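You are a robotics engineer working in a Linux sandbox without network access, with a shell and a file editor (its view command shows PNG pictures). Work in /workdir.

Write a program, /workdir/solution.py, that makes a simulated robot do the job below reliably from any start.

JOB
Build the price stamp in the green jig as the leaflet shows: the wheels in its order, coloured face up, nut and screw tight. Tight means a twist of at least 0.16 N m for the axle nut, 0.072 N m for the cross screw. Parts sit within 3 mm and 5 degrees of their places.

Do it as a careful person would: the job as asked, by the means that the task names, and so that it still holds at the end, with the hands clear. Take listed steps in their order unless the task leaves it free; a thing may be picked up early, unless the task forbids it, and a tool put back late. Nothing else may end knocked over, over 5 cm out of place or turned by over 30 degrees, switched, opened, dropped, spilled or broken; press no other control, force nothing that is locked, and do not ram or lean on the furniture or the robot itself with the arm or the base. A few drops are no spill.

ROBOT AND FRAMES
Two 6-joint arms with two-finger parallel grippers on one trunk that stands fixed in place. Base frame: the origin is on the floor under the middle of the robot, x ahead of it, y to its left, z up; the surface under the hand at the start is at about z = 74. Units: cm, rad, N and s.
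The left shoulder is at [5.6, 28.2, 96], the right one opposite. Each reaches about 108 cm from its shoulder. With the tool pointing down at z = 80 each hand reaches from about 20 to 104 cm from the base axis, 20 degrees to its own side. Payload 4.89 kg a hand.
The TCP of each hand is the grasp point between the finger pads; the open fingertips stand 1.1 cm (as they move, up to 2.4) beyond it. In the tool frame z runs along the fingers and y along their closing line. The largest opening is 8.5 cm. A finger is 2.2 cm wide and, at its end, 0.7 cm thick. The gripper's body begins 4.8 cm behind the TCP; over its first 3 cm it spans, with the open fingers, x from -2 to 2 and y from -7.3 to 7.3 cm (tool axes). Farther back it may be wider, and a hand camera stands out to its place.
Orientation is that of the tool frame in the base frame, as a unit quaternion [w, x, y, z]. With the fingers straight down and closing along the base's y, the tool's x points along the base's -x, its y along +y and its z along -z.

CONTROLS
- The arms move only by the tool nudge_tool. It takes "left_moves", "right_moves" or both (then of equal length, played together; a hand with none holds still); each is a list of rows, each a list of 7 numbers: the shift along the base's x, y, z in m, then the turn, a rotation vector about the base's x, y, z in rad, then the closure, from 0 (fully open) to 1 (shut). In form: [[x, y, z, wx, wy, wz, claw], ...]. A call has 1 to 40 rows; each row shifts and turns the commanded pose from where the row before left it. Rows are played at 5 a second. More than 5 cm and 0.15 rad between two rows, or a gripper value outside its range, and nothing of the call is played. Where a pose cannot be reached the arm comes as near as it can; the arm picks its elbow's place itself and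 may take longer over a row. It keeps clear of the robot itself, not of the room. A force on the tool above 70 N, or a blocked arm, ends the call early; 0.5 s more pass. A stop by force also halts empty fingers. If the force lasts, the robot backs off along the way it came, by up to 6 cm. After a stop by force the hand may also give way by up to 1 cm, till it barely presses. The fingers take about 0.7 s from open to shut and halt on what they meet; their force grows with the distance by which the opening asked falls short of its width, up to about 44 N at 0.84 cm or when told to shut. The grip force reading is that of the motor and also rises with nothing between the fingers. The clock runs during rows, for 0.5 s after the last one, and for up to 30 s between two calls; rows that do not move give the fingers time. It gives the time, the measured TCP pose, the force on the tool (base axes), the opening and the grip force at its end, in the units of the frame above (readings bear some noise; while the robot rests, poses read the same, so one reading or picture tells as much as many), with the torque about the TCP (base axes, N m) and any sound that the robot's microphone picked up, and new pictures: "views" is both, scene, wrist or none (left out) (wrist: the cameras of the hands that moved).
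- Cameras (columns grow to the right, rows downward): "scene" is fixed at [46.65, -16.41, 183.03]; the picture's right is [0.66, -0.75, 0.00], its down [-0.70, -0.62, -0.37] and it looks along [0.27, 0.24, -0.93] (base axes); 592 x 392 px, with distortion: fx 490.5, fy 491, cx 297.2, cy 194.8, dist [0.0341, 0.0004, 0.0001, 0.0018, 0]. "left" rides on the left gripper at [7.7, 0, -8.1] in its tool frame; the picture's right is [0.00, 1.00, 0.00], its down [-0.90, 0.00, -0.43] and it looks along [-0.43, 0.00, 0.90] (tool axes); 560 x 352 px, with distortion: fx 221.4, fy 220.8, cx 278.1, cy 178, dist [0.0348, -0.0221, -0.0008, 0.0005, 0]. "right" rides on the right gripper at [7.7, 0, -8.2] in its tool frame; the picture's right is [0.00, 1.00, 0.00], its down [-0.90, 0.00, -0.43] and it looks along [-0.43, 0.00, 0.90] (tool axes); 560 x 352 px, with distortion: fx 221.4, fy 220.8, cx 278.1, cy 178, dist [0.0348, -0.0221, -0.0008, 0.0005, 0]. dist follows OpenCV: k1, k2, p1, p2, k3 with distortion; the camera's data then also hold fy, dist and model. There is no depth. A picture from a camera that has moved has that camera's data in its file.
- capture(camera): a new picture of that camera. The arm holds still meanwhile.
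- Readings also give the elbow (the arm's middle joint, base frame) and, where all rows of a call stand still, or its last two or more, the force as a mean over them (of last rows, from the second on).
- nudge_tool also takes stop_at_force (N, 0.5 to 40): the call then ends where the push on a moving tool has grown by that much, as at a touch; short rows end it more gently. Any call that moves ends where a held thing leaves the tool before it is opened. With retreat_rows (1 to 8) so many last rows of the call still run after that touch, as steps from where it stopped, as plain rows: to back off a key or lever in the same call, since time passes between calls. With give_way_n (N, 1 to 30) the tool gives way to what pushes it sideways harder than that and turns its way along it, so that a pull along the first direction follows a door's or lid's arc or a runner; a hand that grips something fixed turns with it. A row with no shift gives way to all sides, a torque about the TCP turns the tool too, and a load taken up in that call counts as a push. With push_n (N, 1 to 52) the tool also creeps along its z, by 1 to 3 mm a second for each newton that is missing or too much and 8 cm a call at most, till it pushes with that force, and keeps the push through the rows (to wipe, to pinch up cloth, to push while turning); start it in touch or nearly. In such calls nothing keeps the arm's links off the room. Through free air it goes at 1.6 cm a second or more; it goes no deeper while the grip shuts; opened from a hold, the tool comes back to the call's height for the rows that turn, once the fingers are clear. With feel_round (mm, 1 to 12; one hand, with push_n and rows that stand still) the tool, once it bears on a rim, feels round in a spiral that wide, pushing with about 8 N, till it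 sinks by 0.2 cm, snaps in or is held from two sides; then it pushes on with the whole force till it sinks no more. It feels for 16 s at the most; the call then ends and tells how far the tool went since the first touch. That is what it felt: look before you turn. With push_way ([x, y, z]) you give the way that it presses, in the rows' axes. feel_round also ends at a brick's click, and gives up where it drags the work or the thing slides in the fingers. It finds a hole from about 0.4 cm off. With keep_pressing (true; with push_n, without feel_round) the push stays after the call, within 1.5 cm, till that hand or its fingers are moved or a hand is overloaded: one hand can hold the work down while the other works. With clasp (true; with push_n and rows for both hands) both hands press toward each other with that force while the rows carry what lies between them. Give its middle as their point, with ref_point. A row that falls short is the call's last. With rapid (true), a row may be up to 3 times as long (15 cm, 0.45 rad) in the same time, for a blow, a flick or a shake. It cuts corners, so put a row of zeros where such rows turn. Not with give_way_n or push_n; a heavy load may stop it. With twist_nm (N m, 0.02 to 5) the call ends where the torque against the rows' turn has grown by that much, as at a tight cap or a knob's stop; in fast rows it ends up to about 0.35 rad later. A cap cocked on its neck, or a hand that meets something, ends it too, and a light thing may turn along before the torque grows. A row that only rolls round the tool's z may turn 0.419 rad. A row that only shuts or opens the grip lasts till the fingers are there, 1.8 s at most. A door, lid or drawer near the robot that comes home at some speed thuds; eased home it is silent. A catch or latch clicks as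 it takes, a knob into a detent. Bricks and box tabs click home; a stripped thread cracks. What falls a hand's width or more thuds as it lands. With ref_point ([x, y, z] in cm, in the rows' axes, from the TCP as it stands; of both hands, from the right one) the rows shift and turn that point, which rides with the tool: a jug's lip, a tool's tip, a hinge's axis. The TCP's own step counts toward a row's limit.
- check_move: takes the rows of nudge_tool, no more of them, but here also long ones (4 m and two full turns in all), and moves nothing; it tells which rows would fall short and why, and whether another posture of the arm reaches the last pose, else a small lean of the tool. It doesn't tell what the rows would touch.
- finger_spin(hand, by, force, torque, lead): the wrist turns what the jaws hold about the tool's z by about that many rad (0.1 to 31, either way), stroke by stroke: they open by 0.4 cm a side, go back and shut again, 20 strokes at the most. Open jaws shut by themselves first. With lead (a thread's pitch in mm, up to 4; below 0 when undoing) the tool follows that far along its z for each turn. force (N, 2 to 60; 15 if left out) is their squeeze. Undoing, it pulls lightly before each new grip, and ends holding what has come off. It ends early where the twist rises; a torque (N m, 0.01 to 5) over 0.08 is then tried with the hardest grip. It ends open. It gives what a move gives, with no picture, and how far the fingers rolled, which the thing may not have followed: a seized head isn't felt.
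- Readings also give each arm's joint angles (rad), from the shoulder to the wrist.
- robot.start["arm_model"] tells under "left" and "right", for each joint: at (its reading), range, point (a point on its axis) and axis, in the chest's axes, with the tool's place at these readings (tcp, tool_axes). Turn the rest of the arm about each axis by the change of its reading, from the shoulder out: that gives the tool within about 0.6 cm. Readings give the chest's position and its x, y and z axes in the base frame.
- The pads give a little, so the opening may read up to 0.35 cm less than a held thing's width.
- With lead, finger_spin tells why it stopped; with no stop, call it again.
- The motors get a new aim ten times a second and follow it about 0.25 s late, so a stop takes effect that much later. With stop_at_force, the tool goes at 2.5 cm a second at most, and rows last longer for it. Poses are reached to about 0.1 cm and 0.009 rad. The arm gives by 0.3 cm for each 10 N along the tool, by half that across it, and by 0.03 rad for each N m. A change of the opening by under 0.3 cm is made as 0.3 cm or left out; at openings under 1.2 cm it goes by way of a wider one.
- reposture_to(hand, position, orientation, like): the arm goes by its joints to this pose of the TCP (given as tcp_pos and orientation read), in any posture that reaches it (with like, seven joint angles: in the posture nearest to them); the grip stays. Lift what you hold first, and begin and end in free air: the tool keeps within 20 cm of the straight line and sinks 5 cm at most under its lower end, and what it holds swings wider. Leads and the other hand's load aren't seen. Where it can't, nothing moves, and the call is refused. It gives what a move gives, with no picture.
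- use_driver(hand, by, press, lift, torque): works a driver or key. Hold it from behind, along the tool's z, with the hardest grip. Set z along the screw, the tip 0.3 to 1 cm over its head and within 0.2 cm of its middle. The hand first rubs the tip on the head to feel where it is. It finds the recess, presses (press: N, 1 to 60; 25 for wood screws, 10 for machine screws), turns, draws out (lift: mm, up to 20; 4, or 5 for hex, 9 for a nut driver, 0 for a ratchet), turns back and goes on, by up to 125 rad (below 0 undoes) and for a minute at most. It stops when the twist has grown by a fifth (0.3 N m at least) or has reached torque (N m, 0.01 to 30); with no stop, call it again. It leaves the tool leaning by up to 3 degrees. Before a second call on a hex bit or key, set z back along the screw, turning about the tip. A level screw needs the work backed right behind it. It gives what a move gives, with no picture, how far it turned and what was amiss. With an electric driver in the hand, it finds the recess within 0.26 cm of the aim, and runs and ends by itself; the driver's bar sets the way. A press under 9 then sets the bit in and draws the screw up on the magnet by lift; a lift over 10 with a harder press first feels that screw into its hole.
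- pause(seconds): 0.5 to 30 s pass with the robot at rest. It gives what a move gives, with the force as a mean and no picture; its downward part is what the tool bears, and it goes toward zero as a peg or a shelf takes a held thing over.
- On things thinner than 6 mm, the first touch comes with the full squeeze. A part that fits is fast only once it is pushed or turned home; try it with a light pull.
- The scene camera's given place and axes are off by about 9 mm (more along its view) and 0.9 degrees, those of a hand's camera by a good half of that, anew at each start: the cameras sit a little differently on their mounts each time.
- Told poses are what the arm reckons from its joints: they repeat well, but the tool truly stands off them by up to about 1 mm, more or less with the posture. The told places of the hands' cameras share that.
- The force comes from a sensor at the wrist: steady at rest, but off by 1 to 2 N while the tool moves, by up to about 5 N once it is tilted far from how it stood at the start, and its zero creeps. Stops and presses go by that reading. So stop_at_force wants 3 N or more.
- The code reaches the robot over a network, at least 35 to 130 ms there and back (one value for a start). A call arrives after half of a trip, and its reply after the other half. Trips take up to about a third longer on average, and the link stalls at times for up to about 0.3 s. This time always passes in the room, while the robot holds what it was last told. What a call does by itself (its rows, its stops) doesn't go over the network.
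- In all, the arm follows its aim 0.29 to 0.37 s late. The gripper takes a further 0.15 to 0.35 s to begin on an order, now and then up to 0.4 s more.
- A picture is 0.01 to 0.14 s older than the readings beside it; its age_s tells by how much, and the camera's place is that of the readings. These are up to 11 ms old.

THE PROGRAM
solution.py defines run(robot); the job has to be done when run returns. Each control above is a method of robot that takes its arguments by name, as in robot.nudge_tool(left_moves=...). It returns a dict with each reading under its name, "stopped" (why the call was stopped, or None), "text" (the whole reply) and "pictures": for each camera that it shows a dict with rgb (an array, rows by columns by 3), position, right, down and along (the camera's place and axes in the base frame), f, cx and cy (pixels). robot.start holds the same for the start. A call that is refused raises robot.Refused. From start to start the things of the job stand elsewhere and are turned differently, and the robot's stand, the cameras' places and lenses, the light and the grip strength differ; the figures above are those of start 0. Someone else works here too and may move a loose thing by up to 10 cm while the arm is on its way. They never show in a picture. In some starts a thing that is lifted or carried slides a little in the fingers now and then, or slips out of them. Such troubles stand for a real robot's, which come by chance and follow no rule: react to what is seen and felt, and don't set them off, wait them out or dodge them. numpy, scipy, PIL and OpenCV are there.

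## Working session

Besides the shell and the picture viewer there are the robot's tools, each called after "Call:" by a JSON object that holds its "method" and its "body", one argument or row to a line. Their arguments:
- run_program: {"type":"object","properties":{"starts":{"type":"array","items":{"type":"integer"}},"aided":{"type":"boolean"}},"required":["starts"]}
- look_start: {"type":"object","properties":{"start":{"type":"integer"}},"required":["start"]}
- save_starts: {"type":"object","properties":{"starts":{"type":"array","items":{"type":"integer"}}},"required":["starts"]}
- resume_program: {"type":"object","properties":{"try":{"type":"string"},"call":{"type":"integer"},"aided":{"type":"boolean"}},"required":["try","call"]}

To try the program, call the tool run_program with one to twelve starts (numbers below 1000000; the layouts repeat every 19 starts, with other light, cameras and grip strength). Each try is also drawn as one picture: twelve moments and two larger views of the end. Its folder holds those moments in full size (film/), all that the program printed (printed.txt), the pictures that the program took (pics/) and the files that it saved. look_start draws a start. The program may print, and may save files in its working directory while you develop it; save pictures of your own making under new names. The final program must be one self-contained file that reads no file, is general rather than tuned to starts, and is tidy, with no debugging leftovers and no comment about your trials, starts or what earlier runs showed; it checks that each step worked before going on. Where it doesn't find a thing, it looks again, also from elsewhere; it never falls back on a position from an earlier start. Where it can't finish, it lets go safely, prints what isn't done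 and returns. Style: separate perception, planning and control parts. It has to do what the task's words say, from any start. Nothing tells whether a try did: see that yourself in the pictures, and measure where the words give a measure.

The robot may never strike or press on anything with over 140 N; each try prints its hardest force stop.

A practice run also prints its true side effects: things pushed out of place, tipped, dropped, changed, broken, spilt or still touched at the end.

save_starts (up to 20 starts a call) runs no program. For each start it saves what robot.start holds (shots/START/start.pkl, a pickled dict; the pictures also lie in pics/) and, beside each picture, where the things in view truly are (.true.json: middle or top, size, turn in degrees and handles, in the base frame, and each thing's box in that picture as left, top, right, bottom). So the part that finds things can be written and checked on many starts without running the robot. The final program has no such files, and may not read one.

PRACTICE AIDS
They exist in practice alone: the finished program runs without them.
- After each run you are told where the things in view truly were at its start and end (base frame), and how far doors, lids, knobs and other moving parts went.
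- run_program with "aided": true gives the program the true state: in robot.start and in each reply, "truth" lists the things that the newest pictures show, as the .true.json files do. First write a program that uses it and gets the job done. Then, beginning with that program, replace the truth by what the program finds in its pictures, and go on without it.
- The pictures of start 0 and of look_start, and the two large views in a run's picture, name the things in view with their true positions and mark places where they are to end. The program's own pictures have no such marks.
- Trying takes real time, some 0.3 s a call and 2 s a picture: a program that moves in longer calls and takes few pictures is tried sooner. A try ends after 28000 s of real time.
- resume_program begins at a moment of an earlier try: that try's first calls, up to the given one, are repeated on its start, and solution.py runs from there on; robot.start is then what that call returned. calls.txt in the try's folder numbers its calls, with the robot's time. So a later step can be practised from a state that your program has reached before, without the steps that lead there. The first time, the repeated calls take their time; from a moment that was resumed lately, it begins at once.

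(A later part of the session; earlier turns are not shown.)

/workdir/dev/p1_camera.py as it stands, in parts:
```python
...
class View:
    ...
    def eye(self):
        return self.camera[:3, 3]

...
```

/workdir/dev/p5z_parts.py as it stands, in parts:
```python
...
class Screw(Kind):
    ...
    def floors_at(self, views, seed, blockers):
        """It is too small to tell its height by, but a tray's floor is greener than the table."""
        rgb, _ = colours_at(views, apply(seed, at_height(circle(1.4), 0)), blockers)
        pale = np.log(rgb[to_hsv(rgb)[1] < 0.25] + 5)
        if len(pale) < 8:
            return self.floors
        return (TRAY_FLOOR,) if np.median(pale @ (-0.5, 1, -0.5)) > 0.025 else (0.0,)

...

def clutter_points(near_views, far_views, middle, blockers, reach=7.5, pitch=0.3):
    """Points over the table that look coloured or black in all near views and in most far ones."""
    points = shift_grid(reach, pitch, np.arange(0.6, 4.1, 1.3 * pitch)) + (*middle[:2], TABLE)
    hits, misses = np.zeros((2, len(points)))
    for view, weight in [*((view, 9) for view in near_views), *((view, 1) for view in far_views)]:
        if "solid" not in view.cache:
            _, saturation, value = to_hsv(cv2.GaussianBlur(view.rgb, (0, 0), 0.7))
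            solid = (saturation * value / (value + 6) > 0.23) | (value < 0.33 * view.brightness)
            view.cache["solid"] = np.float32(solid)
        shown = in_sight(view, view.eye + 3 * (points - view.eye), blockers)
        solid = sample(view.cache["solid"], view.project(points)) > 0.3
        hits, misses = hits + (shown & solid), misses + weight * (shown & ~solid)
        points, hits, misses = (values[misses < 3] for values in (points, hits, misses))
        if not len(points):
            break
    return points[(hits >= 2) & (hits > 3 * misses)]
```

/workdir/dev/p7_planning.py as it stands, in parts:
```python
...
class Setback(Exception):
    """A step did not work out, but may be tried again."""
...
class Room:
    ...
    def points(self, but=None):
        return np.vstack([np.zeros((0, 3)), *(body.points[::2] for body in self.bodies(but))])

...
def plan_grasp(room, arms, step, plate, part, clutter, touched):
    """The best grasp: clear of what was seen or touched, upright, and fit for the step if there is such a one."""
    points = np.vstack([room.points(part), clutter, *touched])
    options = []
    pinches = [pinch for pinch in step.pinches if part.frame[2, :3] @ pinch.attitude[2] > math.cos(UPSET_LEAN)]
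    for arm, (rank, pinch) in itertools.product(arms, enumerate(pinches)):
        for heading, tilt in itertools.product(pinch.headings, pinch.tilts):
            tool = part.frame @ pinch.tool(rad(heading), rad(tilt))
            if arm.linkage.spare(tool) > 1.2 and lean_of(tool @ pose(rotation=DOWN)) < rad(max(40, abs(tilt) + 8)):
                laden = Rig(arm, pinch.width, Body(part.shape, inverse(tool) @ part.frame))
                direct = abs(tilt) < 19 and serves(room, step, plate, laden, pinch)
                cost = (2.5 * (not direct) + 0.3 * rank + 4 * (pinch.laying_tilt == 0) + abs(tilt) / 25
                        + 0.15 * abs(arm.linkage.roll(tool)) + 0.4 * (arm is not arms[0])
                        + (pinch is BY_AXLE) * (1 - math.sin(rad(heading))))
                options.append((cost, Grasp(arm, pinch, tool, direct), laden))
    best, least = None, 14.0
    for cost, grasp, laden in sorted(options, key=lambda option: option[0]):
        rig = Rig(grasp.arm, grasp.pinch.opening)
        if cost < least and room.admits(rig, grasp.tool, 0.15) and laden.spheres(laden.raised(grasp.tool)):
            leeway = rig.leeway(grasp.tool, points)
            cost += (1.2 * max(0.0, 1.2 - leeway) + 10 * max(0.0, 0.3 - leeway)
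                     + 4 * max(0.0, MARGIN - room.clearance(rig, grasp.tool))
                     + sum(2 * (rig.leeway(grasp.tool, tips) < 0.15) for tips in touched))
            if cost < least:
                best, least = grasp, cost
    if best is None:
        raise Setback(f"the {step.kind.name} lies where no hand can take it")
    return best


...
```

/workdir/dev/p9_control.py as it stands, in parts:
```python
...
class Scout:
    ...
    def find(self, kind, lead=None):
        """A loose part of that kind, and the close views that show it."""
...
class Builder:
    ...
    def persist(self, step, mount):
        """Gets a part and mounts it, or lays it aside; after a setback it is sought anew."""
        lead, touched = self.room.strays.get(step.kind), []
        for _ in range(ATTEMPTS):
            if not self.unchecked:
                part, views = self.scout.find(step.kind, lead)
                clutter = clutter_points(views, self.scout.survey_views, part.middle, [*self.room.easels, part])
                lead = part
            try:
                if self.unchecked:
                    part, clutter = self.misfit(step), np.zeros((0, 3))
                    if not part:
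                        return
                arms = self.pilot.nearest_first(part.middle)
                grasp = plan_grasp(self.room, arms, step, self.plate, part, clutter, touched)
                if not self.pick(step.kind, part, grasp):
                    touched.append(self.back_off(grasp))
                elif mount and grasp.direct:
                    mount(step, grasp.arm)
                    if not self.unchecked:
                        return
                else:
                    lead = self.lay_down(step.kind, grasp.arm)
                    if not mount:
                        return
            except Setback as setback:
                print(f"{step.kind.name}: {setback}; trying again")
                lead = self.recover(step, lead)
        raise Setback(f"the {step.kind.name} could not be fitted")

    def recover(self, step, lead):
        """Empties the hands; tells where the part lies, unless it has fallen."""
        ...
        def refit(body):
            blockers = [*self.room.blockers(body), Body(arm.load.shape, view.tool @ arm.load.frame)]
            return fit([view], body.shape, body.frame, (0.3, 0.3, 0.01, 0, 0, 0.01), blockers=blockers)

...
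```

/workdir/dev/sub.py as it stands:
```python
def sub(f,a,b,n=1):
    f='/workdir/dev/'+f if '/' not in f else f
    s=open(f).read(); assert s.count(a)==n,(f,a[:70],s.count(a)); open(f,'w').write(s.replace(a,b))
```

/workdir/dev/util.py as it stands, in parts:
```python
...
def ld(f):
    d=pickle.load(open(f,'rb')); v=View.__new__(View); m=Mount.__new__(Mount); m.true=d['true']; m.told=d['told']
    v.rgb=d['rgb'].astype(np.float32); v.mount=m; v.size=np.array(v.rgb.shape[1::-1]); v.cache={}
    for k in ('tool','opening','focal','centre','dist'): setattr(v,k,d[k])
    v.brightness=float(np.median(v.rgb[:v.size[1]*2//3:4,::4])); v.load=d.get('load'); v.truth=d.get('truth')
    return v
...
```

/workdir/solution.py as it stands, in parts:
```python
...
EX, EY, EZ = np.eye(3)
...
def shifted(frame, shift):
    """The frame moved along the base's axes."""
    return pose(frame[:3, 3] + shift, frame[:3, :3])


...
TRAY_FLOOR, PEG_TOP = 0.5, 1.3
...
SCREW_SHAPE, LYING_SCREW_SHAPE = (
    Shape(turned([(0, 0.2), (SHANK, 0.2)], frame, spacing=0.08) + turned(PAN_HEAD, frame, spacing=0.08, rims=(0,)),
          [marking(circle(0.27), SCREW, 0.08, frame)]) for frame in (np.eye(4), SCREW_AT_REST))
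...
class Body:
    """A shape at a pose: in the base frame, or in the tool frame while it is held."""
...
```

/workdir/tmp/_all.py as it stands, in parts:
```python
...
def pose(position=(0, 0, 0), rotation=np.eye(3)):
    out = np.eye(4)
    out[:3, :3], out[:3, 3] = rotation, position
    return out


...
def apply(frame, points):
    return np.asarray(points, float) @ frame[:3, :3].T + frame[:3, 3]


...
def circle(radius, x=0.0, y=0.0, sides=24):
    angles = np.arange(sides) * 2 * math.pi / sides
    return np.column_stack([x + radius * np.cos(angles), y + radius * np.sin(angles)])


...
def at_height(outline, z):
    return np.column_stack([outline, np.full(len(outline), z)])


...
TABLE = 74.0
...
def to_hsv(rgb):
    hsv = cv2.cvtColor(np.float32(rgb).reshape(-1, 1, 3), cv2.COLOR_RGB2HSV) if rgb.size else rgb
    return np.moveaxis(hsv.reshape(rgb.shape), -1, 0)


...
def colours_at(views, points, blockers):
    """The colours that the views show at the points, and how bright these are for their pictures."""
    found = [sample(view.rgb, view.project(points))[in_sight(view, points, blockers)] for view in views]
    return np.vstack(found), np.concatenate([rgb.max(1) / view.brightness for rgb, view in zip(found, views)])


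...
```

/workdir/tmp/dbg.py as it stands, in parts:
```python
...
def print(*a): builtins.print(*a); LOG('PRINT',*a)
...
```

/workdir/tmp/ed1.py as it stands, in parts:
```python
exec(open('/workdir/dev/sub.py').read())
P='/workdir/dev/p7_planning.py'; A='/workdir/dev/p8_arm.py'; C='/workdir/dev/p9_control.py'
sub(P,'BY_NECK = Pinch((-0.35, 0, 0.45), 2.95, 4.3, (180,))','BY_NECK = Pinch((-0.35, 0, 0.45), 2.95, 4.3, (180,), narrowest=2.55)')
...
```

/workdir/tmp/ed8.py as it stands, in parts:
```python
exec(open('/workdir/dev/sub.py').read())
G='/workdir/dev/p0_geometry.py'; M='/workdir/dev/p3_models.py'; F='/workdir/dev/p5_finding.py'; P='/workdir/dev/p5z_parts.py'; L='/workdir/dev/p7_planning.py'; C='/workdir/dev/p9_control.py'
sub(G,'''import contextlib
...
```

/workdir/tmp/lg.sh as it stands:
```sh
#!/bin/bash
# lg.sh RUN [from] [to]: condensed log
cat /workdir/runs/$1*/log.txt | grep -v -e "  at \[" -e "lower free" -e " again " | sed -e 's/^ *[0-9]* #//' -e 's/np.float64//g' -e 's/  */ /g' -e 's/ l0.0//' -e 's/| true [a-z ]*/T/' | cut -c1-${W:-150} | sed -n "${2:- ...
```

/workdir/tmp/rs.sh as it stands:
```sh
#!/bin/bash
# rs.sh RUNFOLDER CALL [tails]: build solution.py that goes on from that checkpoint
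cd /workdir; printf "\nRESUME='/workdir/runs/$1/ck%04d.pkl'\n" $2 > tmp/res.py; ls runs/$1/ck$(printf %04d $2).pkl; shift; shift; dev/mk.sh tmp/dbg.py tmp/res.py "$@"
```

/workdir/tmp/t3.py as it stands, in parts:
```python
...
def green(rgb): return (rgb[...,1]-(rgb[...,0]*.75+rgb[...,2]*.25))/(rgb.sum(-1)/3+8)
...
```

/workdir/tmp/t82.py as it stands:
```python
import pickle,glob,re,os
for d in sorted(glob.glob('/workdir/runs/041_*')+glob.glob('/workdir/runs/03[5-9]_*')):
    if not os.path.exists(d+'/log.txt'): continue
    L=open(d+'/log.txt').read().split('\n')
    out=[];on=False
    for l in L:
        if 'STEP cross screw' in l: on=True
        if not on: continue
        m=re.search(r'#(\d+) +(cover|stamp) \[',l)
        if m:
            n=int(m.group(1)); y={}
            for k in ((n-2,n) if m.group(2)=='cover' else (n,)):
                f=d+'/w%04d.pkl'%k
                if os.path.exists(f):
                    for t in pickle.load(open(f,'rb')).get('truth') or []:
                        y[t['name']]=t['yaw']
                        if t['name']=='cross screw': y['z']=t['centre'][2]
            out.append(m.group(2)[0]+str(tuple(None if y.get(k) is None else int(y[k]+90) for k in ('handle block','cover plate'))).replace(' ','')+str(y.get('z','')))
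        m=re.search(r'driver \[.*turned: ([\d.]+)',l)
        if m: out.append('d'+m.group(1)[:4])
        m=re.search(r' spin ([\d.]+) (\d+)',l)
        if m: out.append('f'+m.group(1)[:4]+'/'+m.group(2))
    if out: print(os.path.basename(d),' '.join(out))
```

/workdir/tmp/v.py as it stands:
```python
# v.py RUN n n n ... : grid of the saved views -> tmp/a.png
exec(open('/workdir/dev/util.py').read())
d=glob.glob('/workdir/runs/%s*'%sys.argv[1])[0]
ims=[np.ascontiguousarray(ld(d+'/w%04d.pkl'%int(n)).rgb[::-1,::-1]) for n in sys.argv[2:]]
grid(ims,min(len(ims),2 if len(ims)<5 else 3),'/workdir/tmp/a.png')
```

```bash
cd /workdir; W=190 tmp/lg.sh 043_start86 | sed -n '/STEP cross/,$p' | head -70; cat tmp/t50.py | head -40
```

```text
543 STEP cross screw 
570 survey (93, (0, 0)) [545, 547, 549, 551, 553, 555, 560, 562, 564, 566, 568, 570]
570 leads cross screw Screw 12 [([57.0, -19.0], 0.72), ([55.0, -28.0], 0.14), ([55.0, -31.0], 0.14), ([53.0, -24.0], 0.13)] 14s
576 seen cross screw 1 [ 57.12 -19.3 74. ] y64.0 z [-0. 0. 1.] s0.65 [573, 576] T[57.0, -19.3, 74.8] y-168.0 l80
576 grasp right [ 56.74 -20.09 76.41] h-116 t0 w 0.4 direct leeway 1.07 668 0.1s
583 lower touch [ 56.75 -20.08 76.95] over last 0.54 op 1.44
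592 seen cross screw 1 [ 57.2 -19.26 74. ] y71.0 z [ 0. -0. 1.] s0.72 [589, 592] T[57.0, -19.3, 74.8] y-168.0 l80
592 grasp right [ 57.43 -18.61 76.42] h71 t0 w 0.87 STAGE leeway 0.94 666 0.2s
602 lower touch [ 57.41 -18.68 76.92] over last 0.50 op 1.84
611 seen cross screw 1 [ 57.2 -19.26 74. ] y68.0 z [0. 0. 1.] s0.71 [608, 611] T[57.0, -19.3, 74.8] y-168.0 l80
611 grasp right [ 57.2 -19.26 76.41] h-22 t0 w 1.81 STAGE leeway 0.74 663 0.3s
621 lower touch [ 57.21 -19.31 76.88] over last 0.47 op 2.91
630 seen cross screw 1 [ 57.2 -19.26 74. ] y64.0 z [0. 0. 1.] s0.72 [627, 630] T[57.0, -19.3, 74.8] y-168.0 l80
630 grasp right [ 56.82 -20.05 76.41] h-116 t0 w 0.4 direct leeway 1.17 669 0.7s
638 lower touch [ 56.88 -20.04 76.92] over last 0.51 op 1.47
647 seen cross screw 1 [ 57.16 -19.3 74. ] y71.0 z [0. 0. 1.] s0.67 [644, 647] T[57.0, -19.3, 74.8] y-168.0 l80
647 grasp right [ 56.87 -20.14 76.41] h-109 t0 w 0.4 direct leeway 1.06 661 0.6s
654 lower touch [ 56.89 -20.14 76.94] over last 0.53 op 1.57
663 seen cross screw 1 [ 57.16 -19.3 74. ] y72.0 z [0. 0. 1.] s0.67 [660, 663] T[57.0, -19.3, 74.8] y-168.0 l80
663 grasp right [ 57.37 -18.65 76.42] h72 t0 w 0.87 STAGE leeway 0.93 668 0.7s
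673 lower touch [ 57.42 -18.63 76.94] over last 0.52 op 1.79
682 seen cross screw 1 [ 57.2 -19.26 74. ] y72.0 z [0. 0. 1.] s0.66 [679, 682] T[57.0, -19.3, 74.8] y-168.0 l80
682 grasp right [ 57.2 -19.26 76.41] h-18 t0 w 1.81 STAGE leeway 0.74 656 0.7s
692 lower touch [ 57.2 -19.31 76.88] over last 0.47 op 2.91
701 seen cross screw 1 [ 57.2 -19.22 74. ] y71.0 z [0. 0. 1.] s0.71 [698, 701] T[57.0, -19.3, 74.8] y-168.0 l80
701 PRINT cross screw: the cross screw lies where no hand can take it; trying again
707 seen cross screw 1 [ 57.2 -19.26 74. ] y72.0 z [0. 0. 1.] s0.68 [704, 707] T[57.0, -19.3, 74.8] y-168.0 l80
707 PRINT cross screw: the cross screw lies where no hand can take it; trying again
713 seen cross screw 1 [ 57.2 -19.26 74. ] y71.0 z [0. 0. 1.] s0.71 [710, 713] T[57.0, -19.3, 74.8] y-168.0 l80
713 PRINT cross screw: the cross screw lies where no hand can take it; trying again
719 seen cross screw 1 [ 57.24 -19.26 74. ] y71.0 z [0. 0. 1.] s0.69 [716, 719] T[57.0, -19.3, 74.8] y-168.0 l80
719 PRINT cross screw: the cross screw lies where no hand can take it; trying again
725 seen cross screw 1 [ 57.2 -19.3 74. ] y72.0 z [0. 0. 1.] s0.66 [722, 725] T[57.0, -19.3, 74.8] y-168.0 l80
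725 PRINT cross screw: the cross screw lies where no hand can take it; trying again
731 seen cross screw 1 [ 57.16 -19.26 74. ] y67.0 z [0. 0. 1.] s0.63 [728, 731] T[57.0, -19.3, 74.8] y-168.0 l80
731 PRINT cross screw: the cross screw lies where no hand can take it; trying again
737 seen cross screw 1 [ 57.2 -19.26 74. ] y68.0 z [0. 0. 1.] s0.71 [734, 737] T[57.0, -19.3, 74.8] y-168.0 l80
737 PRINT cross screw: the cross screw lies where no hand can take it; trying again
737 Traceback (most recent call last):
 File "solution.py", line 2324, in run
 builder.assemble()
 ~~~~~~~~~~~~~~~~^^
 File "solution.py", line 1986, in assemble
 self.persist(self.steps[0], self.use_screwdriver if self.steps[0].kind is SCREWDRIVER else self.mount)
 ~~~~~~~~~~~~^^^^^^^^^^^^^^^^^^^^^^^^^^^^^^^^^^^^^^^^^^^^^^^^^^^^^^^^^^^^^^^^^^^^^^^^^^^^^^^^^^^^^^^^^^
 File "solution.py", line 2362, in new
 r=old(*a,**k)
 File "solution.py", line 2031, in persist
 raise Setback(f"the {step.kind.name} could not be fitted")
<run_path>.Setback: the cross screw could not be fitted

737 PRINT Stopped: the cross screw could not be fitted. Not done: cross screw, screwdriver, squaring the handle.
exec(open('/workdir/dev/util.py').read())
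import re,collections
class Rec: pass
_G=globals()
class _U(pickle.Unpickler):
    def persistent_load(s,k): return None if k=='ROBOT' else WHEELS[k[1]] if isinstance(k,tuple) else _G[k]
    def find_class(s,m,n):
        return _G[n] if n in _G and isinstance(_G[n],type) and not m.startswith(('numpy','builtins','scipy')) else super().find_class(m,n)
out=collections.defaultdict(list)
for run in sys.argv[1:]:
    log=open(run+'/log.txt').read().split('\n')
    last=None
    for l in log:
        m=re.search(r'check .*\[(\d+), (\d+)\]',l)
        if m: last=m.groups()
        m=re.search(r'#(\d+) STEP ([a-z ]+)',l)
        if m and last and 'aside' not in l and 'screw' not in l:
            b=_U(open(run+'/ck%04d.pkl'%int(m.group(1)),'rb')).load()
            st=b.steps[0]; vs=[ld(run+'/w%04d.pkl'%int(n)) for n in last]
            part=Body(st.kind.shape,b.plate@pose(st.seat))
            bl=b.room.blockers()
            r=refit_placed(vs,part,st.ledges[0],bl)
            o=offset_between(part.frame,r.frame)
            out[st.kind.name.split()[-1]].append((r.support,np.hypot(*o[:2]),o[2],st.kind.likeness(vs,r.frame,bl)))
for k,v in out.items():
    print(k); print(np.array(sorted(v,reverse=True)[:8]))
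```

```bash
cd /workdir; export OMP_NUM_THREADS=1 OPENBLAS_NUM_THREADS=1; python tmp/v.py 043_start86 573 576 560 562; cat > tmp/t84.py <<'E'
exec(open('/workdir/dev/util.py').read())
import re
rows=[]
for d in sorted(glob.glob('/workdir/runs/03[5-9]_*')+glob.glob('/workdir/runs/04*')):
    if not os.path.exists(d+'/log.txt'): continue
    done=set()
    for l in open(d+'/log.txt'):
        m=re.search(r'seen cross screw.*\[(\d+), (\d+)\] \| true cross screw \[([-\d., ]+)\]',l)
        if not m: continue
        c=np.array(eval(m.group(3)))
        if tuple(c.round()) in done or c[2]>75.2: continue
        done.add(tuple(c.round()))
        try: vs=[ld(d+'/w%04d.pkl'%int(m.group(k))) for k in (1,2)]
        except Exception as e: continue
        seed=pose((*c[:2],TABLE))
        rgb,_=colours_at(vs,apply(seed,at_height(circle(1.4),0)),[])
        pale=np.log(rgb[to_hsv(rgb)[1]<0.25]+5)
        g=np.median(pale@(-.5,1,-.5)) if len(pale)>7 else np.nan
        # picture-wide reference
        ref=[]
        for v in vs:
            px=cv2.GaussianBlur(v.rgb,(0,0),1.5)[:v.size[1]*2//3:4,::4].reshape(-1,3)
            h,s,val=to_hsv(px); p=np.log(px[(s<0.25)&(val>0.5*v.brightness)]+5)@(-.5,1,-.5)
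            ref.append(p)
        ref=np.concatenate(ref)
        rows.append((c[2]>74.6,g,*np.percentile(ref,[10,25,50,90]),os.path.basename(d)))
for r in sorted(rows): print(int(r[0]),' '.join('%6.3f'%x for x in r[1:-1]),' rel %.3f'%(r[1]-r[2]),r[-1])
E
python tmp/t84.py
```

```text
0 -0.012 -0.015 -0.012 -0.008 -0.001  rel 0.003 043_start91
0 -0.012 -0.018 -0.011 -0.005  0.006  rel 0.006 043_start89
0 -0.011 -0.012 -0.009 -0.006  0.000  rel 0.001 041_start78
0 -0.010 -0.009 -0.007 -0.003  0.004  rel -0.001 041_start72
0 -0.009 -0.013 -0.009 -0.005  0.003  rel 0.004 043_start85
0 -0.009 -0.006 -0.001  0.006  0.063  rel -0.003 036_start63
0 -0.009 -0.009 -0.007 -0.003  0.039  rel 0.000 041_start78
0 -0.008 -0.010 -0.006 -0.002  0.026  rel 0.002 038_start58
0 -0.008 -0.015 -0.011 -0.007  0.054  rel 0.007 043_start91
0 -0.008 -0.013 -0.010 -0.006  0.050  rel 0.006 043_start93
0 -0.007 -0.015 -0.012 -0.009  0.045  rel 0.008 036_start64
0 -0.006 -0.009 -0.006 -0.002  0.005  rel 0.003 036_start63
0 -0.006 -0.010 -0.007 -0.004  0.052  rel 0.004 041_start74
0 -0.006 -0.016 -0.011 -0.005  0.045  rel 0.010 040_start58
0 -0.005 -0.010 -0.006 -0.001  0.056  rel 0.005 036_start64
0 -0.005 -0.009 -0.005 -0.001  0.011  rel 0.004 036_start58
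0 -0.005 -0.010 -0.006 -0.002  0.047  rel 0.005 039_start58
0 -0.004 -0.008 -0.004  0.000  0.050  rel 0.003 040_start58
0 -0.004 -0.010 -0.006 -0.002  0.007  rel 0.006 041_start71
0 -0.004 -0.010 -0.006 -0.002  0.011  rel 0.005 038_start58
0 -0.004 -0.007 -0.003  0.003  0.020  rel 0.003 036_start59
0 -0.004 -0.003  0.000  0.004  0.012  rel -0.001 043_start92
0 -0.004 -0.006 -0.002  0.004  0.053  rel 0.003 036_start59
0 -0.004 -0.011 -0.007 -0.004  0.005  rel 0.007 043_start90
0 -0.003 -0.008 -0.004  0.006  0.060  rel 0.005 036_start62
0 -0.003 -0.008 -0.003  0.005  0.060  rel 0.004 043_start82
0 -0.003 -0.009 -0.006 -0.002  0.027  rel 0.006 039_start58
0 -0.003 -0.006 -0.003  0.000  0.007  rel 0.003 041_start79
0 -0.003 -0.009 -0.006 -0.002  0.006  rel 0.006 036_start63
0 -0.003 -0.010 -0.005  0.002  0.059  rel 0.007 043_start85
0 -0.003 -0.010 -0.007 -0.002  0.054  rel 0.007 041_start72
0 -0.002 -0.007 -0.003  0.001  0.010  rel 0.005 037_start59
0 -0.002 -0.004 -0.000  0.007  0.058  rel 0.002 041_start80
0 -0.001 -0.006 -0.002  0.004  0.050  rel 0.005 037_start59
0 -0.001 -0.009 -0.005 -0.001  0.010  rel 0.007 038_start58
0 -0.001 -0.009 -0.005  0.003  0.059  rel 0.009 041_start81
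0 -0.001 -0.006 -0.002  0.007  0.063  rel 0.005 035_start47
0 -0.000 -0.009 -0.005 -0.001  0.058  rel 0.008 043_start83
0 -0.000 -0.008 -0.005 -0.001  0.011  rel 0.008 039_start58
0 -0.000  0.000  0.003  0.008  0.064  rel -0.000 041_start75
0 -0.000 -0.007 -0.004 -0.001  0.008  rel 0.006 043_start87
0  0.000 -0.003 -0.000  0.003  0.013  rel 0.003 036_start68
0  0.000 -0.007 -0.002  0.004  0.038  rel 0.007 036_start59
0  0.001 -0.008 -0.005 -0.001  0.006  rel 0.009 040_start58
0  0.001 -0.007 -0.003  0.000  0.010  rel 0.008 035_start47
0  0.001 -0.007 -0.002  0.003  0.020  rel 0.007 036_start59
0  0.001 -0.006 -0.001  0.005  0.026  rel 0.008 036_start59
0  0.001 -0.003 -0.000  0.003  0.013  rel 0.004 036_start68
0  0.003 -0.007 -0.003  0.001  0.010  rel 0.010 035_start47
0  0.004 -0.005 -0.002  0.002  0.011  rel 0.009 041_start70
0  0.004 -0.003  0.001  0.004  0.015  rel 0.007 041_start77
0  0.004 -0.004 -0.001  0.003  0.011  rel 0.008 041_start76
0  0.006 -0.006 -0.000  0.011  0.061  rel 0.011 036_start61
0  0.008  0.001  0.005  0.012  0.067  rel 0.007 036_start66
0  0.008 -0.000  0.003  0.006  0.014  rel 0.008 036_start66
0  0.012 -0.004 -0.001  0.006  0.065  rel 0.016 041_start76
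1 -0.001 -0.006 -0.003  0.001  0.007  rel 0.005 037_start59
1 -0.001 -0.008 -0.004 -0.001  0.006  rel 0.007 040_start58
1  0.020 -0.043 -0.039 -0.027  0.024  rel 0.062 043_start86
1  0.040 -0.024 -0.018  0.033  0.047  rel 0.064 043_start84
1  0.042 -0.022 -0.017  0.035  0.046  rel 0.064 036_start65
1  0.043 -0.022 -0.017  0.035  0.046  rel 0.065 036_start65
1  0.050 -0.009 -0.005  0.046  0.057  rel 0.059 043_start87
1  0.052 -0.009 -0.003  0.023  0.063  rel 0.061 043_start89
1  0.053 -0.009 -0.006  0.001  0.057  rel 0.062 036_start60
1  0.053 -0.009 -0.005  0.001  0.057  rel 0.062 043_start90
1  0.055 -0.007 -0.003  0.051  0.059  rel 0.062 043_start88
1  0.055 -0.000  0.003  0.009  0.066  rel 0.055 043_start92
1  0.056 -0.008 -0.005  0.002  0.059  rel 0.064 036_start67
1  0.057 -0.011 -0.006  0.002  0.059  rel 0.067 041_start71
1  0.059 -0.005  0.000  0.053  0.065  rel 0.064 036_start61
1  0.059 -0.006 -0.003  0.004  0.060  rel 0.065 041_start79
1  0.059 -0.005 -0.001  0.051  0.061  rel 0.064 036_start68
1  0.061 -0.004 -0.001  0.040  0.063  rel 0.065 041_start70
1  0.062 -0.005 -0.001  0.007  0.065  rel 0.067 041_start73
1  0.062  0.000  0.004  0.012  0.067  rel 0.062 043_start92
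```

View /workdir/tmp/a.png

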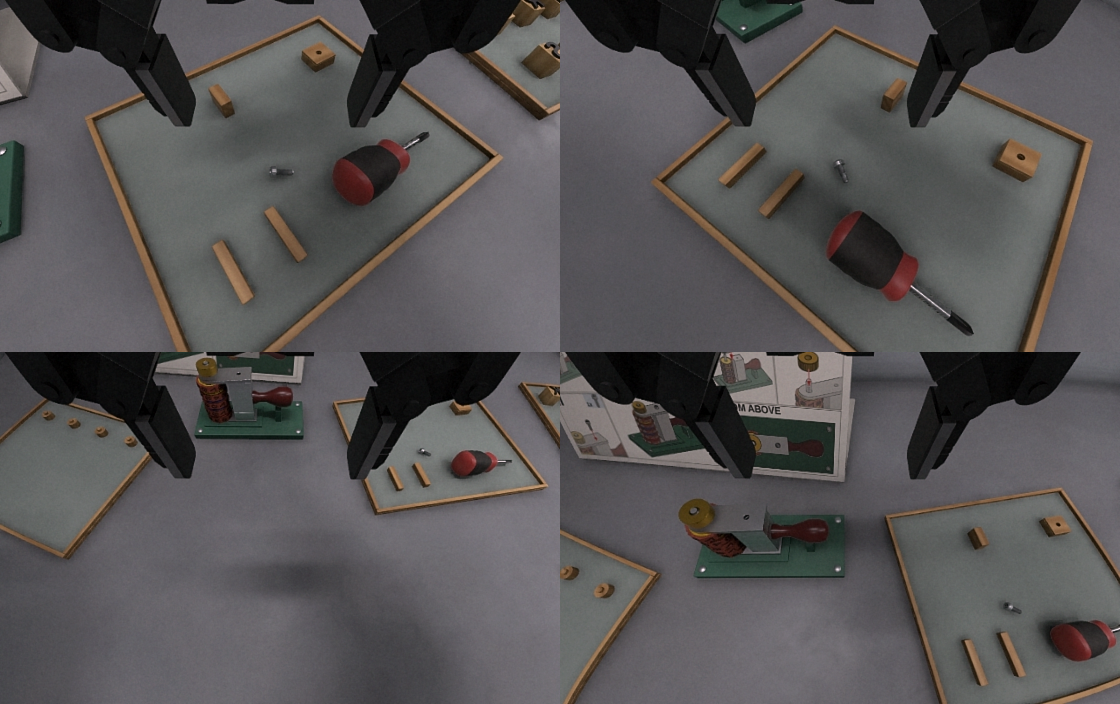

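```bash
cd /workdir; export OMP_NUM_THREADS=1 OPENBLAS_NUM_THREADS=1; cat dev/p1_camera.py; cat > tmp/t85.py <<'E'
exec(open('/workdir/dev/util.py').read())
rows={}
for d in sorted(glob.glob('/workdir/runs/0[34]*')):
    fs=sorted(glob.glob(d+'/w00[01]*.pkl'))
    if len(fs)<4: continue
    for h,f in (('L',fs[0]),('R',fs[2])):
        v=ld(f); px=cv2.GaussianBlur(v.rgb,(0,0),1.5)[:v.size[1]*2//3:4,::4].reshape(-1,3)
        hh,s,val=to_hsv(px); p=px[(s<0.3)&(val>0.5*v.brightness)]; L=np.log(p+1)
        rows[d.split('start')[1]+h]=(np.median(L[:,0]-L[:,2]),np.median(L@(-.5,1,-.5)),np.median(s[(s<0.3)&(val>0.5*v.brightness)]),v.brightness)
a=np.array(list(rows.values())); k=list(rows)
print(len(a)); print(np.percentile(a,[0,2,10,50,90,98,100],axis=0))
for j in range(3):
    o=np.argsort(a[:,j]); print([(k[i],round(a[i,j],3)) for i in (*o[:5],*o[-5:])])
E
python tmp/t85.py
```

```text
# ======================================================================================
# Perception: cameras
# ======================================================================================

class Mount:
    """Where a hand's camera sits on its tool, as told and as calibrated, and its white balance."""

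    def __init__(self, tool, picture):
        axes = tool[:3, :3].T @ camera_axes(picture)
        self.told = pose(tool[:3, :3].T @ (picture["position"] - tool[:3, 3]), axes)
        self.true = self.told.copy()
        rgb = np.asarray(picture["rgb"], np.float32)[:len(picture["rgb"]) // 2] + 1
        self.balance = 1 / np.median(rgb / rgb.mean(2, keepdims=True), axis=(0, 1))


def camera_axes(picture):
    u, _, vt = np.linalg.svd(np.column_stack([picture[k] for k in ("right", "down", "along")]))
    return u @ vt


class View:
    """A picture with its lens and the pose of the tool that carried the camera."""

    def __init__(self, picture, mount, tcp, opening):
        self.rgb = np.asarray(picture["rgb"], np.float32) * mount.balance
        self.mount, self.opening = mount, opening
        self.tool = pose(tcp, camera_axes(picture) @ mount.told[:3, :3].T)
        self.focal = np.array([picture["f"], picture.get("fy", picture["f"])], float)
        self.centre = np.array([picture["cx"], picture["cy"]], float)
        self.dist = np.array(picture.get("dist", np.zeros(5)), float)
        self.size = np.array(self.rgb.shape[1::-1])
        self.brightness = float(np.median(self.rgb[:self.size[1] * 2 // 3:4, ::4]))
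        self.cache = {}

    @property
    def camera(self):
        return self.tool @ self.mount.true

    @property
    def eye(self):
        return self.camera[:3, 3]

    def project(self, points):
        """Pixels of base-frame points; far outside the picture for those out of sight."""
        local = apply(inverse(self.camera), points)
        depth = np.maximum(local[..., 2], 1e-3)
        x, y = local[..., 0] / depth, local[..., 1] / depth
        r2 = x * x + y * y
        k1, k2, p1, p2, k3 = self.dist
        gain = 1 + r2 * (k1 + r2 * (k2 + r2 * k3))
        bent = np.stack([x * gain + 2 * p1 * x * y + p2 * (r2 + 2 * x * x),
                         y * gain + p1 * (r2 + 2 * y * y) + 2 * p2 * x * y], -1)
        limit = 1.3 * np.sum((self.size / 2 / self.focal) ** 2)
        return np.where((r2 < limit)[..., None], bent * self.focal + self.centre, -1000.0)

    def rays(self, pixels):
        pixels = np.asarray(pixels, float)
        lens = np.array([[self.focal[0], 0, self.centre[0]], [0, self.focal[1], self.centre[1]], [0, 0, 1]])
        flat = cv2.undistortPointsIter(pixels.reshape(-1, 1, 2), lens, self.dist, None, None,
                                       (cv2.TERM_CRITERIA_COUNT, 20, 0)).reshape(pixels.shape)
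        return unit(np.concatenate([flat, np.ones_like(flat[..., :1])], -1) @ self.camera[:3, :3].T)

    def on_plane(self, pixels, height):
        rays = self.rays(pixels)
        return self.eye + rays * ((height - self.eye[2]) / np.minimum(rays[..., 2], -1e-3))[..., None]


def sample(image, pixels, method=cv2.INTER_LINEAR):
    """The image's values at an array of pixels."""
    flat = pixels.reshape(-1, 2).astype(np.float32)
    rows = np.concatenate([flat, np.zeros((-len(flat) % 512, 2), np.float32)]).reshape(-1, 512, 2)
    values = cv2.remap(image, rows, None, method, borderMode=cv2.BORDER_REPLICATE)
    return values.reshape(-1, *image.shape[2:])[:len(flat)].reshape(pixels.shape[:-1] + image.shape[2:])
88
[[ -0.019  -0.04    0.008  81.   ]
 [ -0.012  -0.02    0.009  82.48 ]
 [ -0.005  -0.007   0.011  88.7  ]
 [  0.001  -0.002   0.014 102.   ]
 [  0.005   0.002   0.024 119.3  ]
 [  0.011   0.004   0.033 133.78 ]
 [  0.019   0.007   0.051 147.   ]]
[('86R', np.float64(-0.019)), ('54R', np.float64(-0.014)), ('84R', np.float64(-0.012)), ('60R', np.float64(-0.01)), ('68R', np.float64(-0.009)), ('63L', np.float64(0.008)), ('52L', np.float64(0.008)), ('70L', np.float64(0.011)), ('65L', np.float64(0.011)), ('87L', np.float64(0.019))]
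[('86R', np.float64(-0.04)), ('89L', np.float64(-0.022)), ('82L', np.float64(-0.019)), ('65R', np.float64(-0.016)), ('84R', np.float64(-0.015)), ('68L', np.float64(0.003)), ('75R', np.float64(0.004)), ('66R', np.float64(0.004)), ('76R', np.float64(0.004)), ('88L', np.float64(0.007))]
[('91R', np.float64(0.008)), ('75R', np.float64(0.009)), ('77R', np.float64(0.009)), ('56R', np.float64(0.01)), ('82R', np.float64(0.01)), ('65L', np.float64(0.028)), ('84R', np.float64(0.03)), ('89L', np.float64(0.033)), ('82L', np.float64(0.034)), ('86R', np.float64(0.051))]
```

```bash
cd /workdir; ls runs/043_start86/pics | head; ls shots | tr '\n' ' '; python - <<'E'
import cv2,numpy as np,glob
ims=[]
for s,h in ((86,'right'),(89,'left'),(82,'left'),(84,'right')):
    f=sorted(glob.glob(f'/workdir/runs/043_start{s}/pics/*{h}.*g'))
    print(f[:2])
    ims.append(cv2.imread(f[0]))
cv2.imwrite('/workdir/tmp/a.png',np.vstack([np.hstack(ims[:2]),np.hstack(ims[2:])]))
E
```

```text
000_left.json
000_left.png
000_right.json
000_right.png
000_scene.json
000_scene.png
003_left.json
003_left.png
006_left.json
006_left.png
0 1 10 11 12 13 14 15 16 17 18 2 3 4 5 6 7 8 9 ['/workdir/runs/043_start86/pics/000_right.png', '/workdir/runs/043_start86/pics/009_right.png']
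['/workdir/runs/043_start89/pics/000_left.png', '/workdir/runs/043_start89/pics/003_left.png']
['/workdir/runs/043_start82/pics/000_left.png', '/workdir/runs/043_start82/pics/003_left.png']
['/workdir/runs/043_start84/pics/000_right.png', '/workdir/runs/043_start84/pics/009_right.png']
```

View /workdir/tmp/a.png

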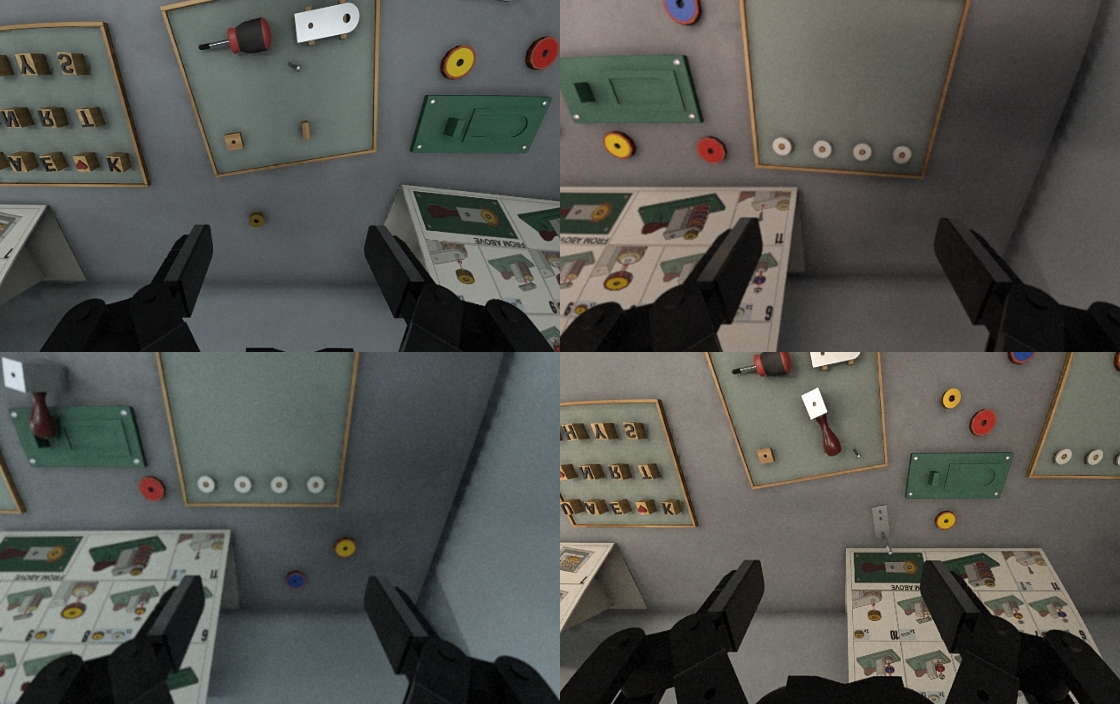

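```bash
cd /workdir; export OMP_NUM_THREADS=1 OPENBLAS_NUM_THREADS=1; cat > tmp/t86.py <<'E'
import cv2,numpy as np,glob,os
np.set_printoptions(precision=3,suppress=True,linewidth=170)
def rd(f): return cv2.imread(f)[:,:,::-1].astype(np.float32)
def greenness(rgb): return np.log(rgb + 5) @ (-0.5, 1, -0.5)
def old(rgb):
    rgb=rgb[:len(rgb)//2]+1; return 1/np.median(rgb/rgb.mean(2,keepdims=True),axis=(0,1))
def new(rgb):
    pixels = cv2.blur(rgb, (5, 5))[:len(rgb) * 2 // 3:3, ::3].reshape(-1, 3) + 1
    pixels = pixels[pixels.mean(1) > 0.6 * np.median(pixels)]
    shares = pixels / pixels.mean(1, keepdims=True)
    pale = shares[abs(shares - np.median(shares, 0)).max(1) < 0.07]
    return 1 / np.median(pale[pale[:, 1] < np.percentile(pale[:, 1], 10) + 0.018], 0)
rows={}
for d in sorted(glob.glob('/workdir/runs/0[2-4]*')):
    for h in ('left','right'):
        fs=sorted(glob.glob(d+f'/pics/*_{h}.png')); key=d.split('start')[1]+h[0]
        if len(fs)<9 or key in rows or not os.path.basename(fs[0]).startswith('000') or int(os.path.basename(fs[1])[:3])>15: continue
        ref=np.median([new(rd(f)) for f in fs[1:9]],0); ref2=np.median([old(rd(f)) for f in fs[1:3]],0); s=rd(fs[0])
        f=lambda b:(np.log(b/ref)@(-.5,1,-.5),np.log(b/ref)@(1,0,-1))
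        rows[key]=(*f(old(s)),*f(new(s)),*f(ref2))
a=np.array(list(rows.values())); k=list(rows)
print(len(a)); print(np.percentile(a,[0,2,10,50,90,98,100],axis=0))
for j in (2,3):
    o=np.argsort(a[:,j]); print([(k[i],round(float(a[i,j]),3)) for i in (*o[:3],*o[-3:])])
E
python tmp/t86.py
```

```text
116
[[-0.04  -0.018 -0.007 -0.012 -0.012 -0.014]
 [-0.021 -0.014 -0.005 -0.008 -0.01  -0.011]
 [-0.012 -0.008 -0.003 -0.003 -0.008 -0.005]
 [-0.003  0.006 -0.     0.005 -0.004  0.003]
 [-0.     0.014  0.001  0.014 -0.002  0.009]
 [ 0.     0.02   0.001  0.02  -0.001  0.011]
 [ 0.001  0.025  0.002  0.027  0.     0.018]]
[('70l', -0.007), ('82l', -0.005), ('58r', -0.005), ('69r', 0.001), ('2r', 0.001), ('56r', 0.002)]
[('52r', -0.012), ('71r', -0.01), ('51r', -0.008), ('87l', 0.02), ('70l', 0.024), ('52l', 0.027)]
```

```bash
cd /workdir; cat > tmp/ed2.py <<'E'
exec(open('/workdir/dev/sub.py').read())
K='/workdir/dev/p1_camera.py'; Z='/workdir/dev/p5z_parts.py'; P='/workdir/dev/p7_planning.py'; A='/workdir/dev/p8_arm.py'; C='/workdir/dev/p9_control.py'
sub(K,'''        rgb = np.asarray(picture["rgb"], np.float32)[:len(picture["rgb"]) // 2] + 1
        self.balance = 1 / np.median(rgb / rgb.mean(2, keepdims=True), axis=(0, 1))

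''','''        self.balance = white_balance(np.asarray(picture["rgb"], np.float32))


def white_balance(rgb):
    """The gains that make the table grey. Of the pale things in a picture it is the least green."""
    pixels = cv2.blur(rgb, (5, 5))[:len(rgb) * 2 // 3:3, ::3].reshape(-1, 3) + 1
    pixels = pixels[pixels.mean(1) > 0.6 * np.median(pixels)]
    shares = pixels / pixels.mean(1, keepdims=True)
    tinge = abs(shares - np.median(shares, 0)).max(1)
    pale = shares[tinge <= max(0.07, np.percentile(tinge, 20))]
    return 1 / np.median(pale[pale[:, 1] < np.percentile(pale[:, 1], 10) + 0.018], 0)

''')
sub(Z,'np.median(pale @ (-0.5, 1, -0.5)) > 0.025','np.median(pale @ (-0.5, 1, -0.5)) > 0.032')
sub(P,'''raise Setback(f"the {step.kind.name} lies where no hand can take it")''','''raise Setback("it lies where no hand can take it")''')
sub(C,'''                part, views = self.scout.find(step.kind, lead)
                clutter''','''                part, views = self.scout.find(step.kind, lead)
                if felt_tray_under(part, touched):
                    part, touched = step.kind.refit(views, shifted(part.frame, EZ * TRAY_FLOOR), []), []
                clutter''')
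sub(C,'''                lead = self.recover(step, lead)
''','''                lead, touched = self.recover(step, lead), touched[-2:]
''')
sub(Z,'''def clutter_points(''','''def felt_tray_under(part, touched):
    """Whether the fingertips have twice met a tray's floor beside a part that was thought to lie on the table."""
    felt = [tips[:, 2].min() - part.points[:, 2].min() for tips in touched[-2:]]
    return len(felt) == 2 and all(abs(height - TRAY_FLOOR) < 0.15 for height in felt)


def clutter_points(''')
E
python tmp/ed2.py; tmp/rs.sh 043_start86 543; python -m py_compile solution.py; awk 'length>120' dev/p*.py | head; python - <<'E'
exec(open('/workdir/dev/util.py').read())
print(Body(LYING_SCREW_SHAPE,np.eye(4)).points[:,2].min(), white_balance(cv2.imread('/workdir/runs/043_start86/pics/000_right.png')[:,:,::-1].astype(np.float32)).dtype)
E
```

```text
runs/043_start86/ck0543.pkl
-0.01815277768120864 float32
```

Call:
{"method": "resume_program", "body": {
  "try": "043_start86",
  "call": 543,
  "aided": true
}}

```text
start 86: the program ran to its end; ended at 1805 s after 221 calls; force stops 0; side effects: none; picture: runs/044_start86/film.png
truly, at the start (base frame, cm): axle plate middle [47.9, 4.4, 78.2], turned -94.0 degrees; handle block middle [44.6, -15.6, 76.9], turned -11.0 degrees; cover plate middle [52.3, -15.6, 75.5], turned -80.0 degrees; type wheel middle [55.1, 13.8, 74.4], turned -114.0 degrees; spacer middle [65.1, 43.6, 75.5], turned -111.0 degrees; type wheel middle [45.5, 30.5, 74.9], turned 114.0 degrees; spacer middle [63.1, 38.1, 75.5], turned -111.0 degrees; type wheel middle [52.4, 47.7, 74.9], turned 151.0 degrees; spacer middle [61.0, 32.7, 75.5], turned -111.0 degrees; type wheel middle [56.5, 2.5, 74.4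], turned 137.0 degrees; spacer middle [59.0, 27.3, 75.5], turned -111.0 degrees; type wheel middle [54.8, 37.3, 74.9], turned 84.0 degrees; axle nut middle [81.9, -25.2, 74.7], turned 148.0 degrees; cross screw middle [57.0, -19.3, 74.8], turned -168.0 degrees; frame tray middle [59.9, -20.9, 75.1], turned -80.0 degrees; stubby screwdriver middle [54.3, -26.9, 76.1], turned -80.0 degrees
truly, at the end (base frame, cm): axle plate middle [64.8, 11.2, 79.2], turned -90.0 degrees; handle block middle [64.9, 6.0, 78.5], turned -90.0 degrees; cover plate middle [64.8, 11.2, 81.8], turned -89.0 degrees; type wheel middle [64.9, 13.4, 75.8], turned -153.0 degrees; type wheel middle [64.9, 13.5, 77.1], turned -42.0 degrees; type wheel middle [64.9, 13.4, 78.4], turned -35.0 degrees; type wheel middle [64.9, 13.4, 79.7], turned 55.0 degrees; type wheel middle [64.9, 13.5, 81.0], turned -57.0 degrees; axle nut middle [64.8, 13.5, 82.7], turned 139.0 degrees; cross screw middle [64.9, 9.2, 81.5], turned -159.0 degrees; stubby screwdriver middle [54.5, -26.9, 76.1], turned -81.0 degrees; type wheel tray middle [54.9, 38.1, 74.8], turned -111.0 degrees; letter s block middle [57.0, -47.9, 75.7], turned -94.0 degrees; frame tray middle [59.9, -20.9, 75.1], turned -80.0 degrees; letter y block middle [57.0, -53.3, 75.7], turned -90.0 degrees; letter t block middle [63.8, -47.9, 75.7], turned -86.0 degrees
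built
```

```bash
cd /workdir; W=150 tmp/lg.sh 044_start86 | head -24; sed -i "s#'/workdir/runs/041_\*')+glob.glob('/workdir/runs/03\[5-9\]_\*')#'/workdir/runs/04[3-9]_*')#" tmp/t82.py; python tmp/t82.py; grep -h "TEXT" runs/043*/log.txt | cut -c12- | sed 's/^[0-9 ]*//' | sort | uniq -c; grep -h "STOP" runs/043*/log.txt | sed -e 's/.*STOP//' -e 's/row [0-9]*/row/' | cut -c1-110 | sort | uniq -c
```

```text
543 STEP cross screw 
570 survey (93, (0, 0)) [545, 547, 549, 551, 553, 555, 560, 562, 564, 566, 568, 570]
570 leads cross screw Screw 12 [([57.0, -19.0], 0.7), ([55.0, -28.0], 0.17), ([55.0, -24.0], 0.17), ([53.0, -25.0], 0.17)] 7s
576 seen cross screw 1 [ 57.15 -19.32 74. ] y71.0 z [-0. 0. 1.] s0.69 [573, 576] T[57.0, -19.3, 74.8] y-168.0 l80
576 grasp right [ 56.87 -20.15 76.41] h-109 t0 w 0.4 direct leeway 1.06 667 0.0s
586 lower touch [ 56.91 -20.18 76.93] over last 0.52 op 1.44
595 seen cross screw 1 [ 57.15 -19.24 74. ] y71.0 z [0. 0. 1.] s0.70 [592, 595] T[57.0, -19.3, 74.8] y-168.0 l80
595 grasp right [ 57.38 -18.59 76.42] h71 t0 w 0.87 STAGE leeway 0.94 642 0.1s
602 lower touch [ 57.37 -18.56 76.94] over last 0.52 op 1.84
611 seen cross screw 1 [ 57.19 -19.28 74. ] y71.0 z [0. 0. 1.] s0.72 [608, 611] T[57.0, -19.3, 74.8] y-168.0 l80
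611 grasp right [ 56.69 -20.09 76.91] h-113 t0 w 0.4 direct leeway 0.96 676 0.0s
621 lower touch [ 56.72 -20.1 76.94] over last 0.03 op 1.44
622 shut right 0.35 gf 36.7
625 held 625 [-0.02 0.03 -0. ] [0. 0. 0.] s0.66
634 shut left 0.88 gf 40.7
642 held 642 [ 0.07 0.01 -0. ] [0. 0. 0.] s0.62
642 stamp [-0.11 0.06 -0. ] s0.90
642 goal [64.91 9.29 84.84] h2 t0 seat [64.88 9.29 81.13] y91.3
647 lower touch [64.97 9.23 85.33] over last 0.49 op 0.88
653 lower touch [65.08 9.23 85.35] over last 0.51 op 0.88
659 lower touch [64.88 9.29 84.83] over last -0.01 op 0.88
662 spin 10.001 5 [64.77, 9.25, 84.47] [-0.7, -0.6, -0.1] [0.05, -0.09, 0.03] op 1.44
663 spin 10.001 7 [64.74, 9.25, 84.43] [-0.7, -0.6, -0.2] [0.06, -0.09, 0.03] op 1.44
665 STEP screwdriver 
043_start82 s(1,0)83.4 f10.0/5 f10.0/5 s(-4,1)81.7 d13.7 s(-2,-1)81.5 d4.45 s(-2,-2)81.5 d0.05 c(-2,-2)81.5 c(0,0)81.5
043_start83 s(1,0)83.4 f10.0/7 f9.63/8 s(-3,-1)81.7 d12.6 s(-1,-2)81.5 d3.64 s(-1,-2)81.5 d0.05 c(-1,-3)81.5 c(1,0)81.5
043_start84 s(1,2)83.5 f10.0/5 f8.88/10 s(-2,-1)81.7 d12.4 s(0,-2)81.5 d4.83 s(1,-1)81.5 d0.03 c(-1,-3)81.5 c(2,-1)81.5
043_start85 s(1,2)83.4 f10.0/7 f9.91/8 s(-4,-1)81.7 d0.0 s(-3,0)81.7 d14.5 s(0,0)81.5 d0.03 c(-2,-2)81.5 c(0,0)81.5
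043_start87 s(0,0)83.3 f10.0/5 f10.0/8 s(-3,0)81.7 d0.52 s(-2,-1)81.7 d8.41 s(-1,-1)81.5 d4.92 s(1,0)81.5 d0.03 c(-2,-2)81.5 c(0,0)81.5
043_start88 s(1,1)83.4 f10.0/5 f9.42/10 s(-3,-1)81.7 d13.2 s(-1,-2)81.5 d2.77 s(-1,-2)81.5 d0.05 c(-2,-3)81.5 c(1,0)81.5
043_start89 s(2,2)83.5 f10.0/5 f10.0/5 s(-3,0)81.7 d14.0 s(-2,-1)81.5 d3.82 s(-1,-1)81.5 d0.05 c(-3,-2)81.5 c(0,0)81.5
043_start90 s(1,1)83.5 f10.0/5 f9.80/10 s(-3,0)81.7 d8.41 s(-2,-1)81.6 d6.75 s(0,0)81.5 d0.03 c(-2,-1)81.5 c(0,1)81.5
043_start91 s(1,2)83.5 f10.0/9 f10.0/8 s(-4,0)81.7 d14.2 s(-3,-2)81.5 d2.49 s(-3,-3)81.5 d0.03 c(-3,-3)81.5 c(-1,0)81.5
043_start92 s(1,0)83.6 f10.0/5 f9.23/10 s(-2,0)81.7 d12.5 s(0,-2)81.5 d4.95 s(0,-2)81.5 d0.05 c(0,-3)81.5 c(1,-1)81.5
043_start93 s(2,0)83.5 f10.0/6 f8.06/8 s(-4,-1)81.7 d14.4 s(-1,-1)81.5 d4.85 s(-1,-1)81.5 d0.03 c(-2,-2)81.5 c(0,0)81.5
044_start86 s(1,1)83.4 f10.0/5 f10.0/7 s(-4,0)81.7 d11.9 s(-2,-1)81.5 d4.32 s(-2,-1)81.5 d0.05 c(-2,-1)81.5 c(0,1)81.5
      3 TEXT heard: thud
     24  finger_spin the twist at the wrist rose to the torque asked for
      2  nudge_tool stopped in row (left hand): the held thing left the tool; the commanded pose is now the measured o
      2  nudge_tool stopped in row (right hand): the held thing left the tool; the commanded pose is now the measured 
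      1  use_driver the bit has found no recess
     22  use_driver the twist has grown
```

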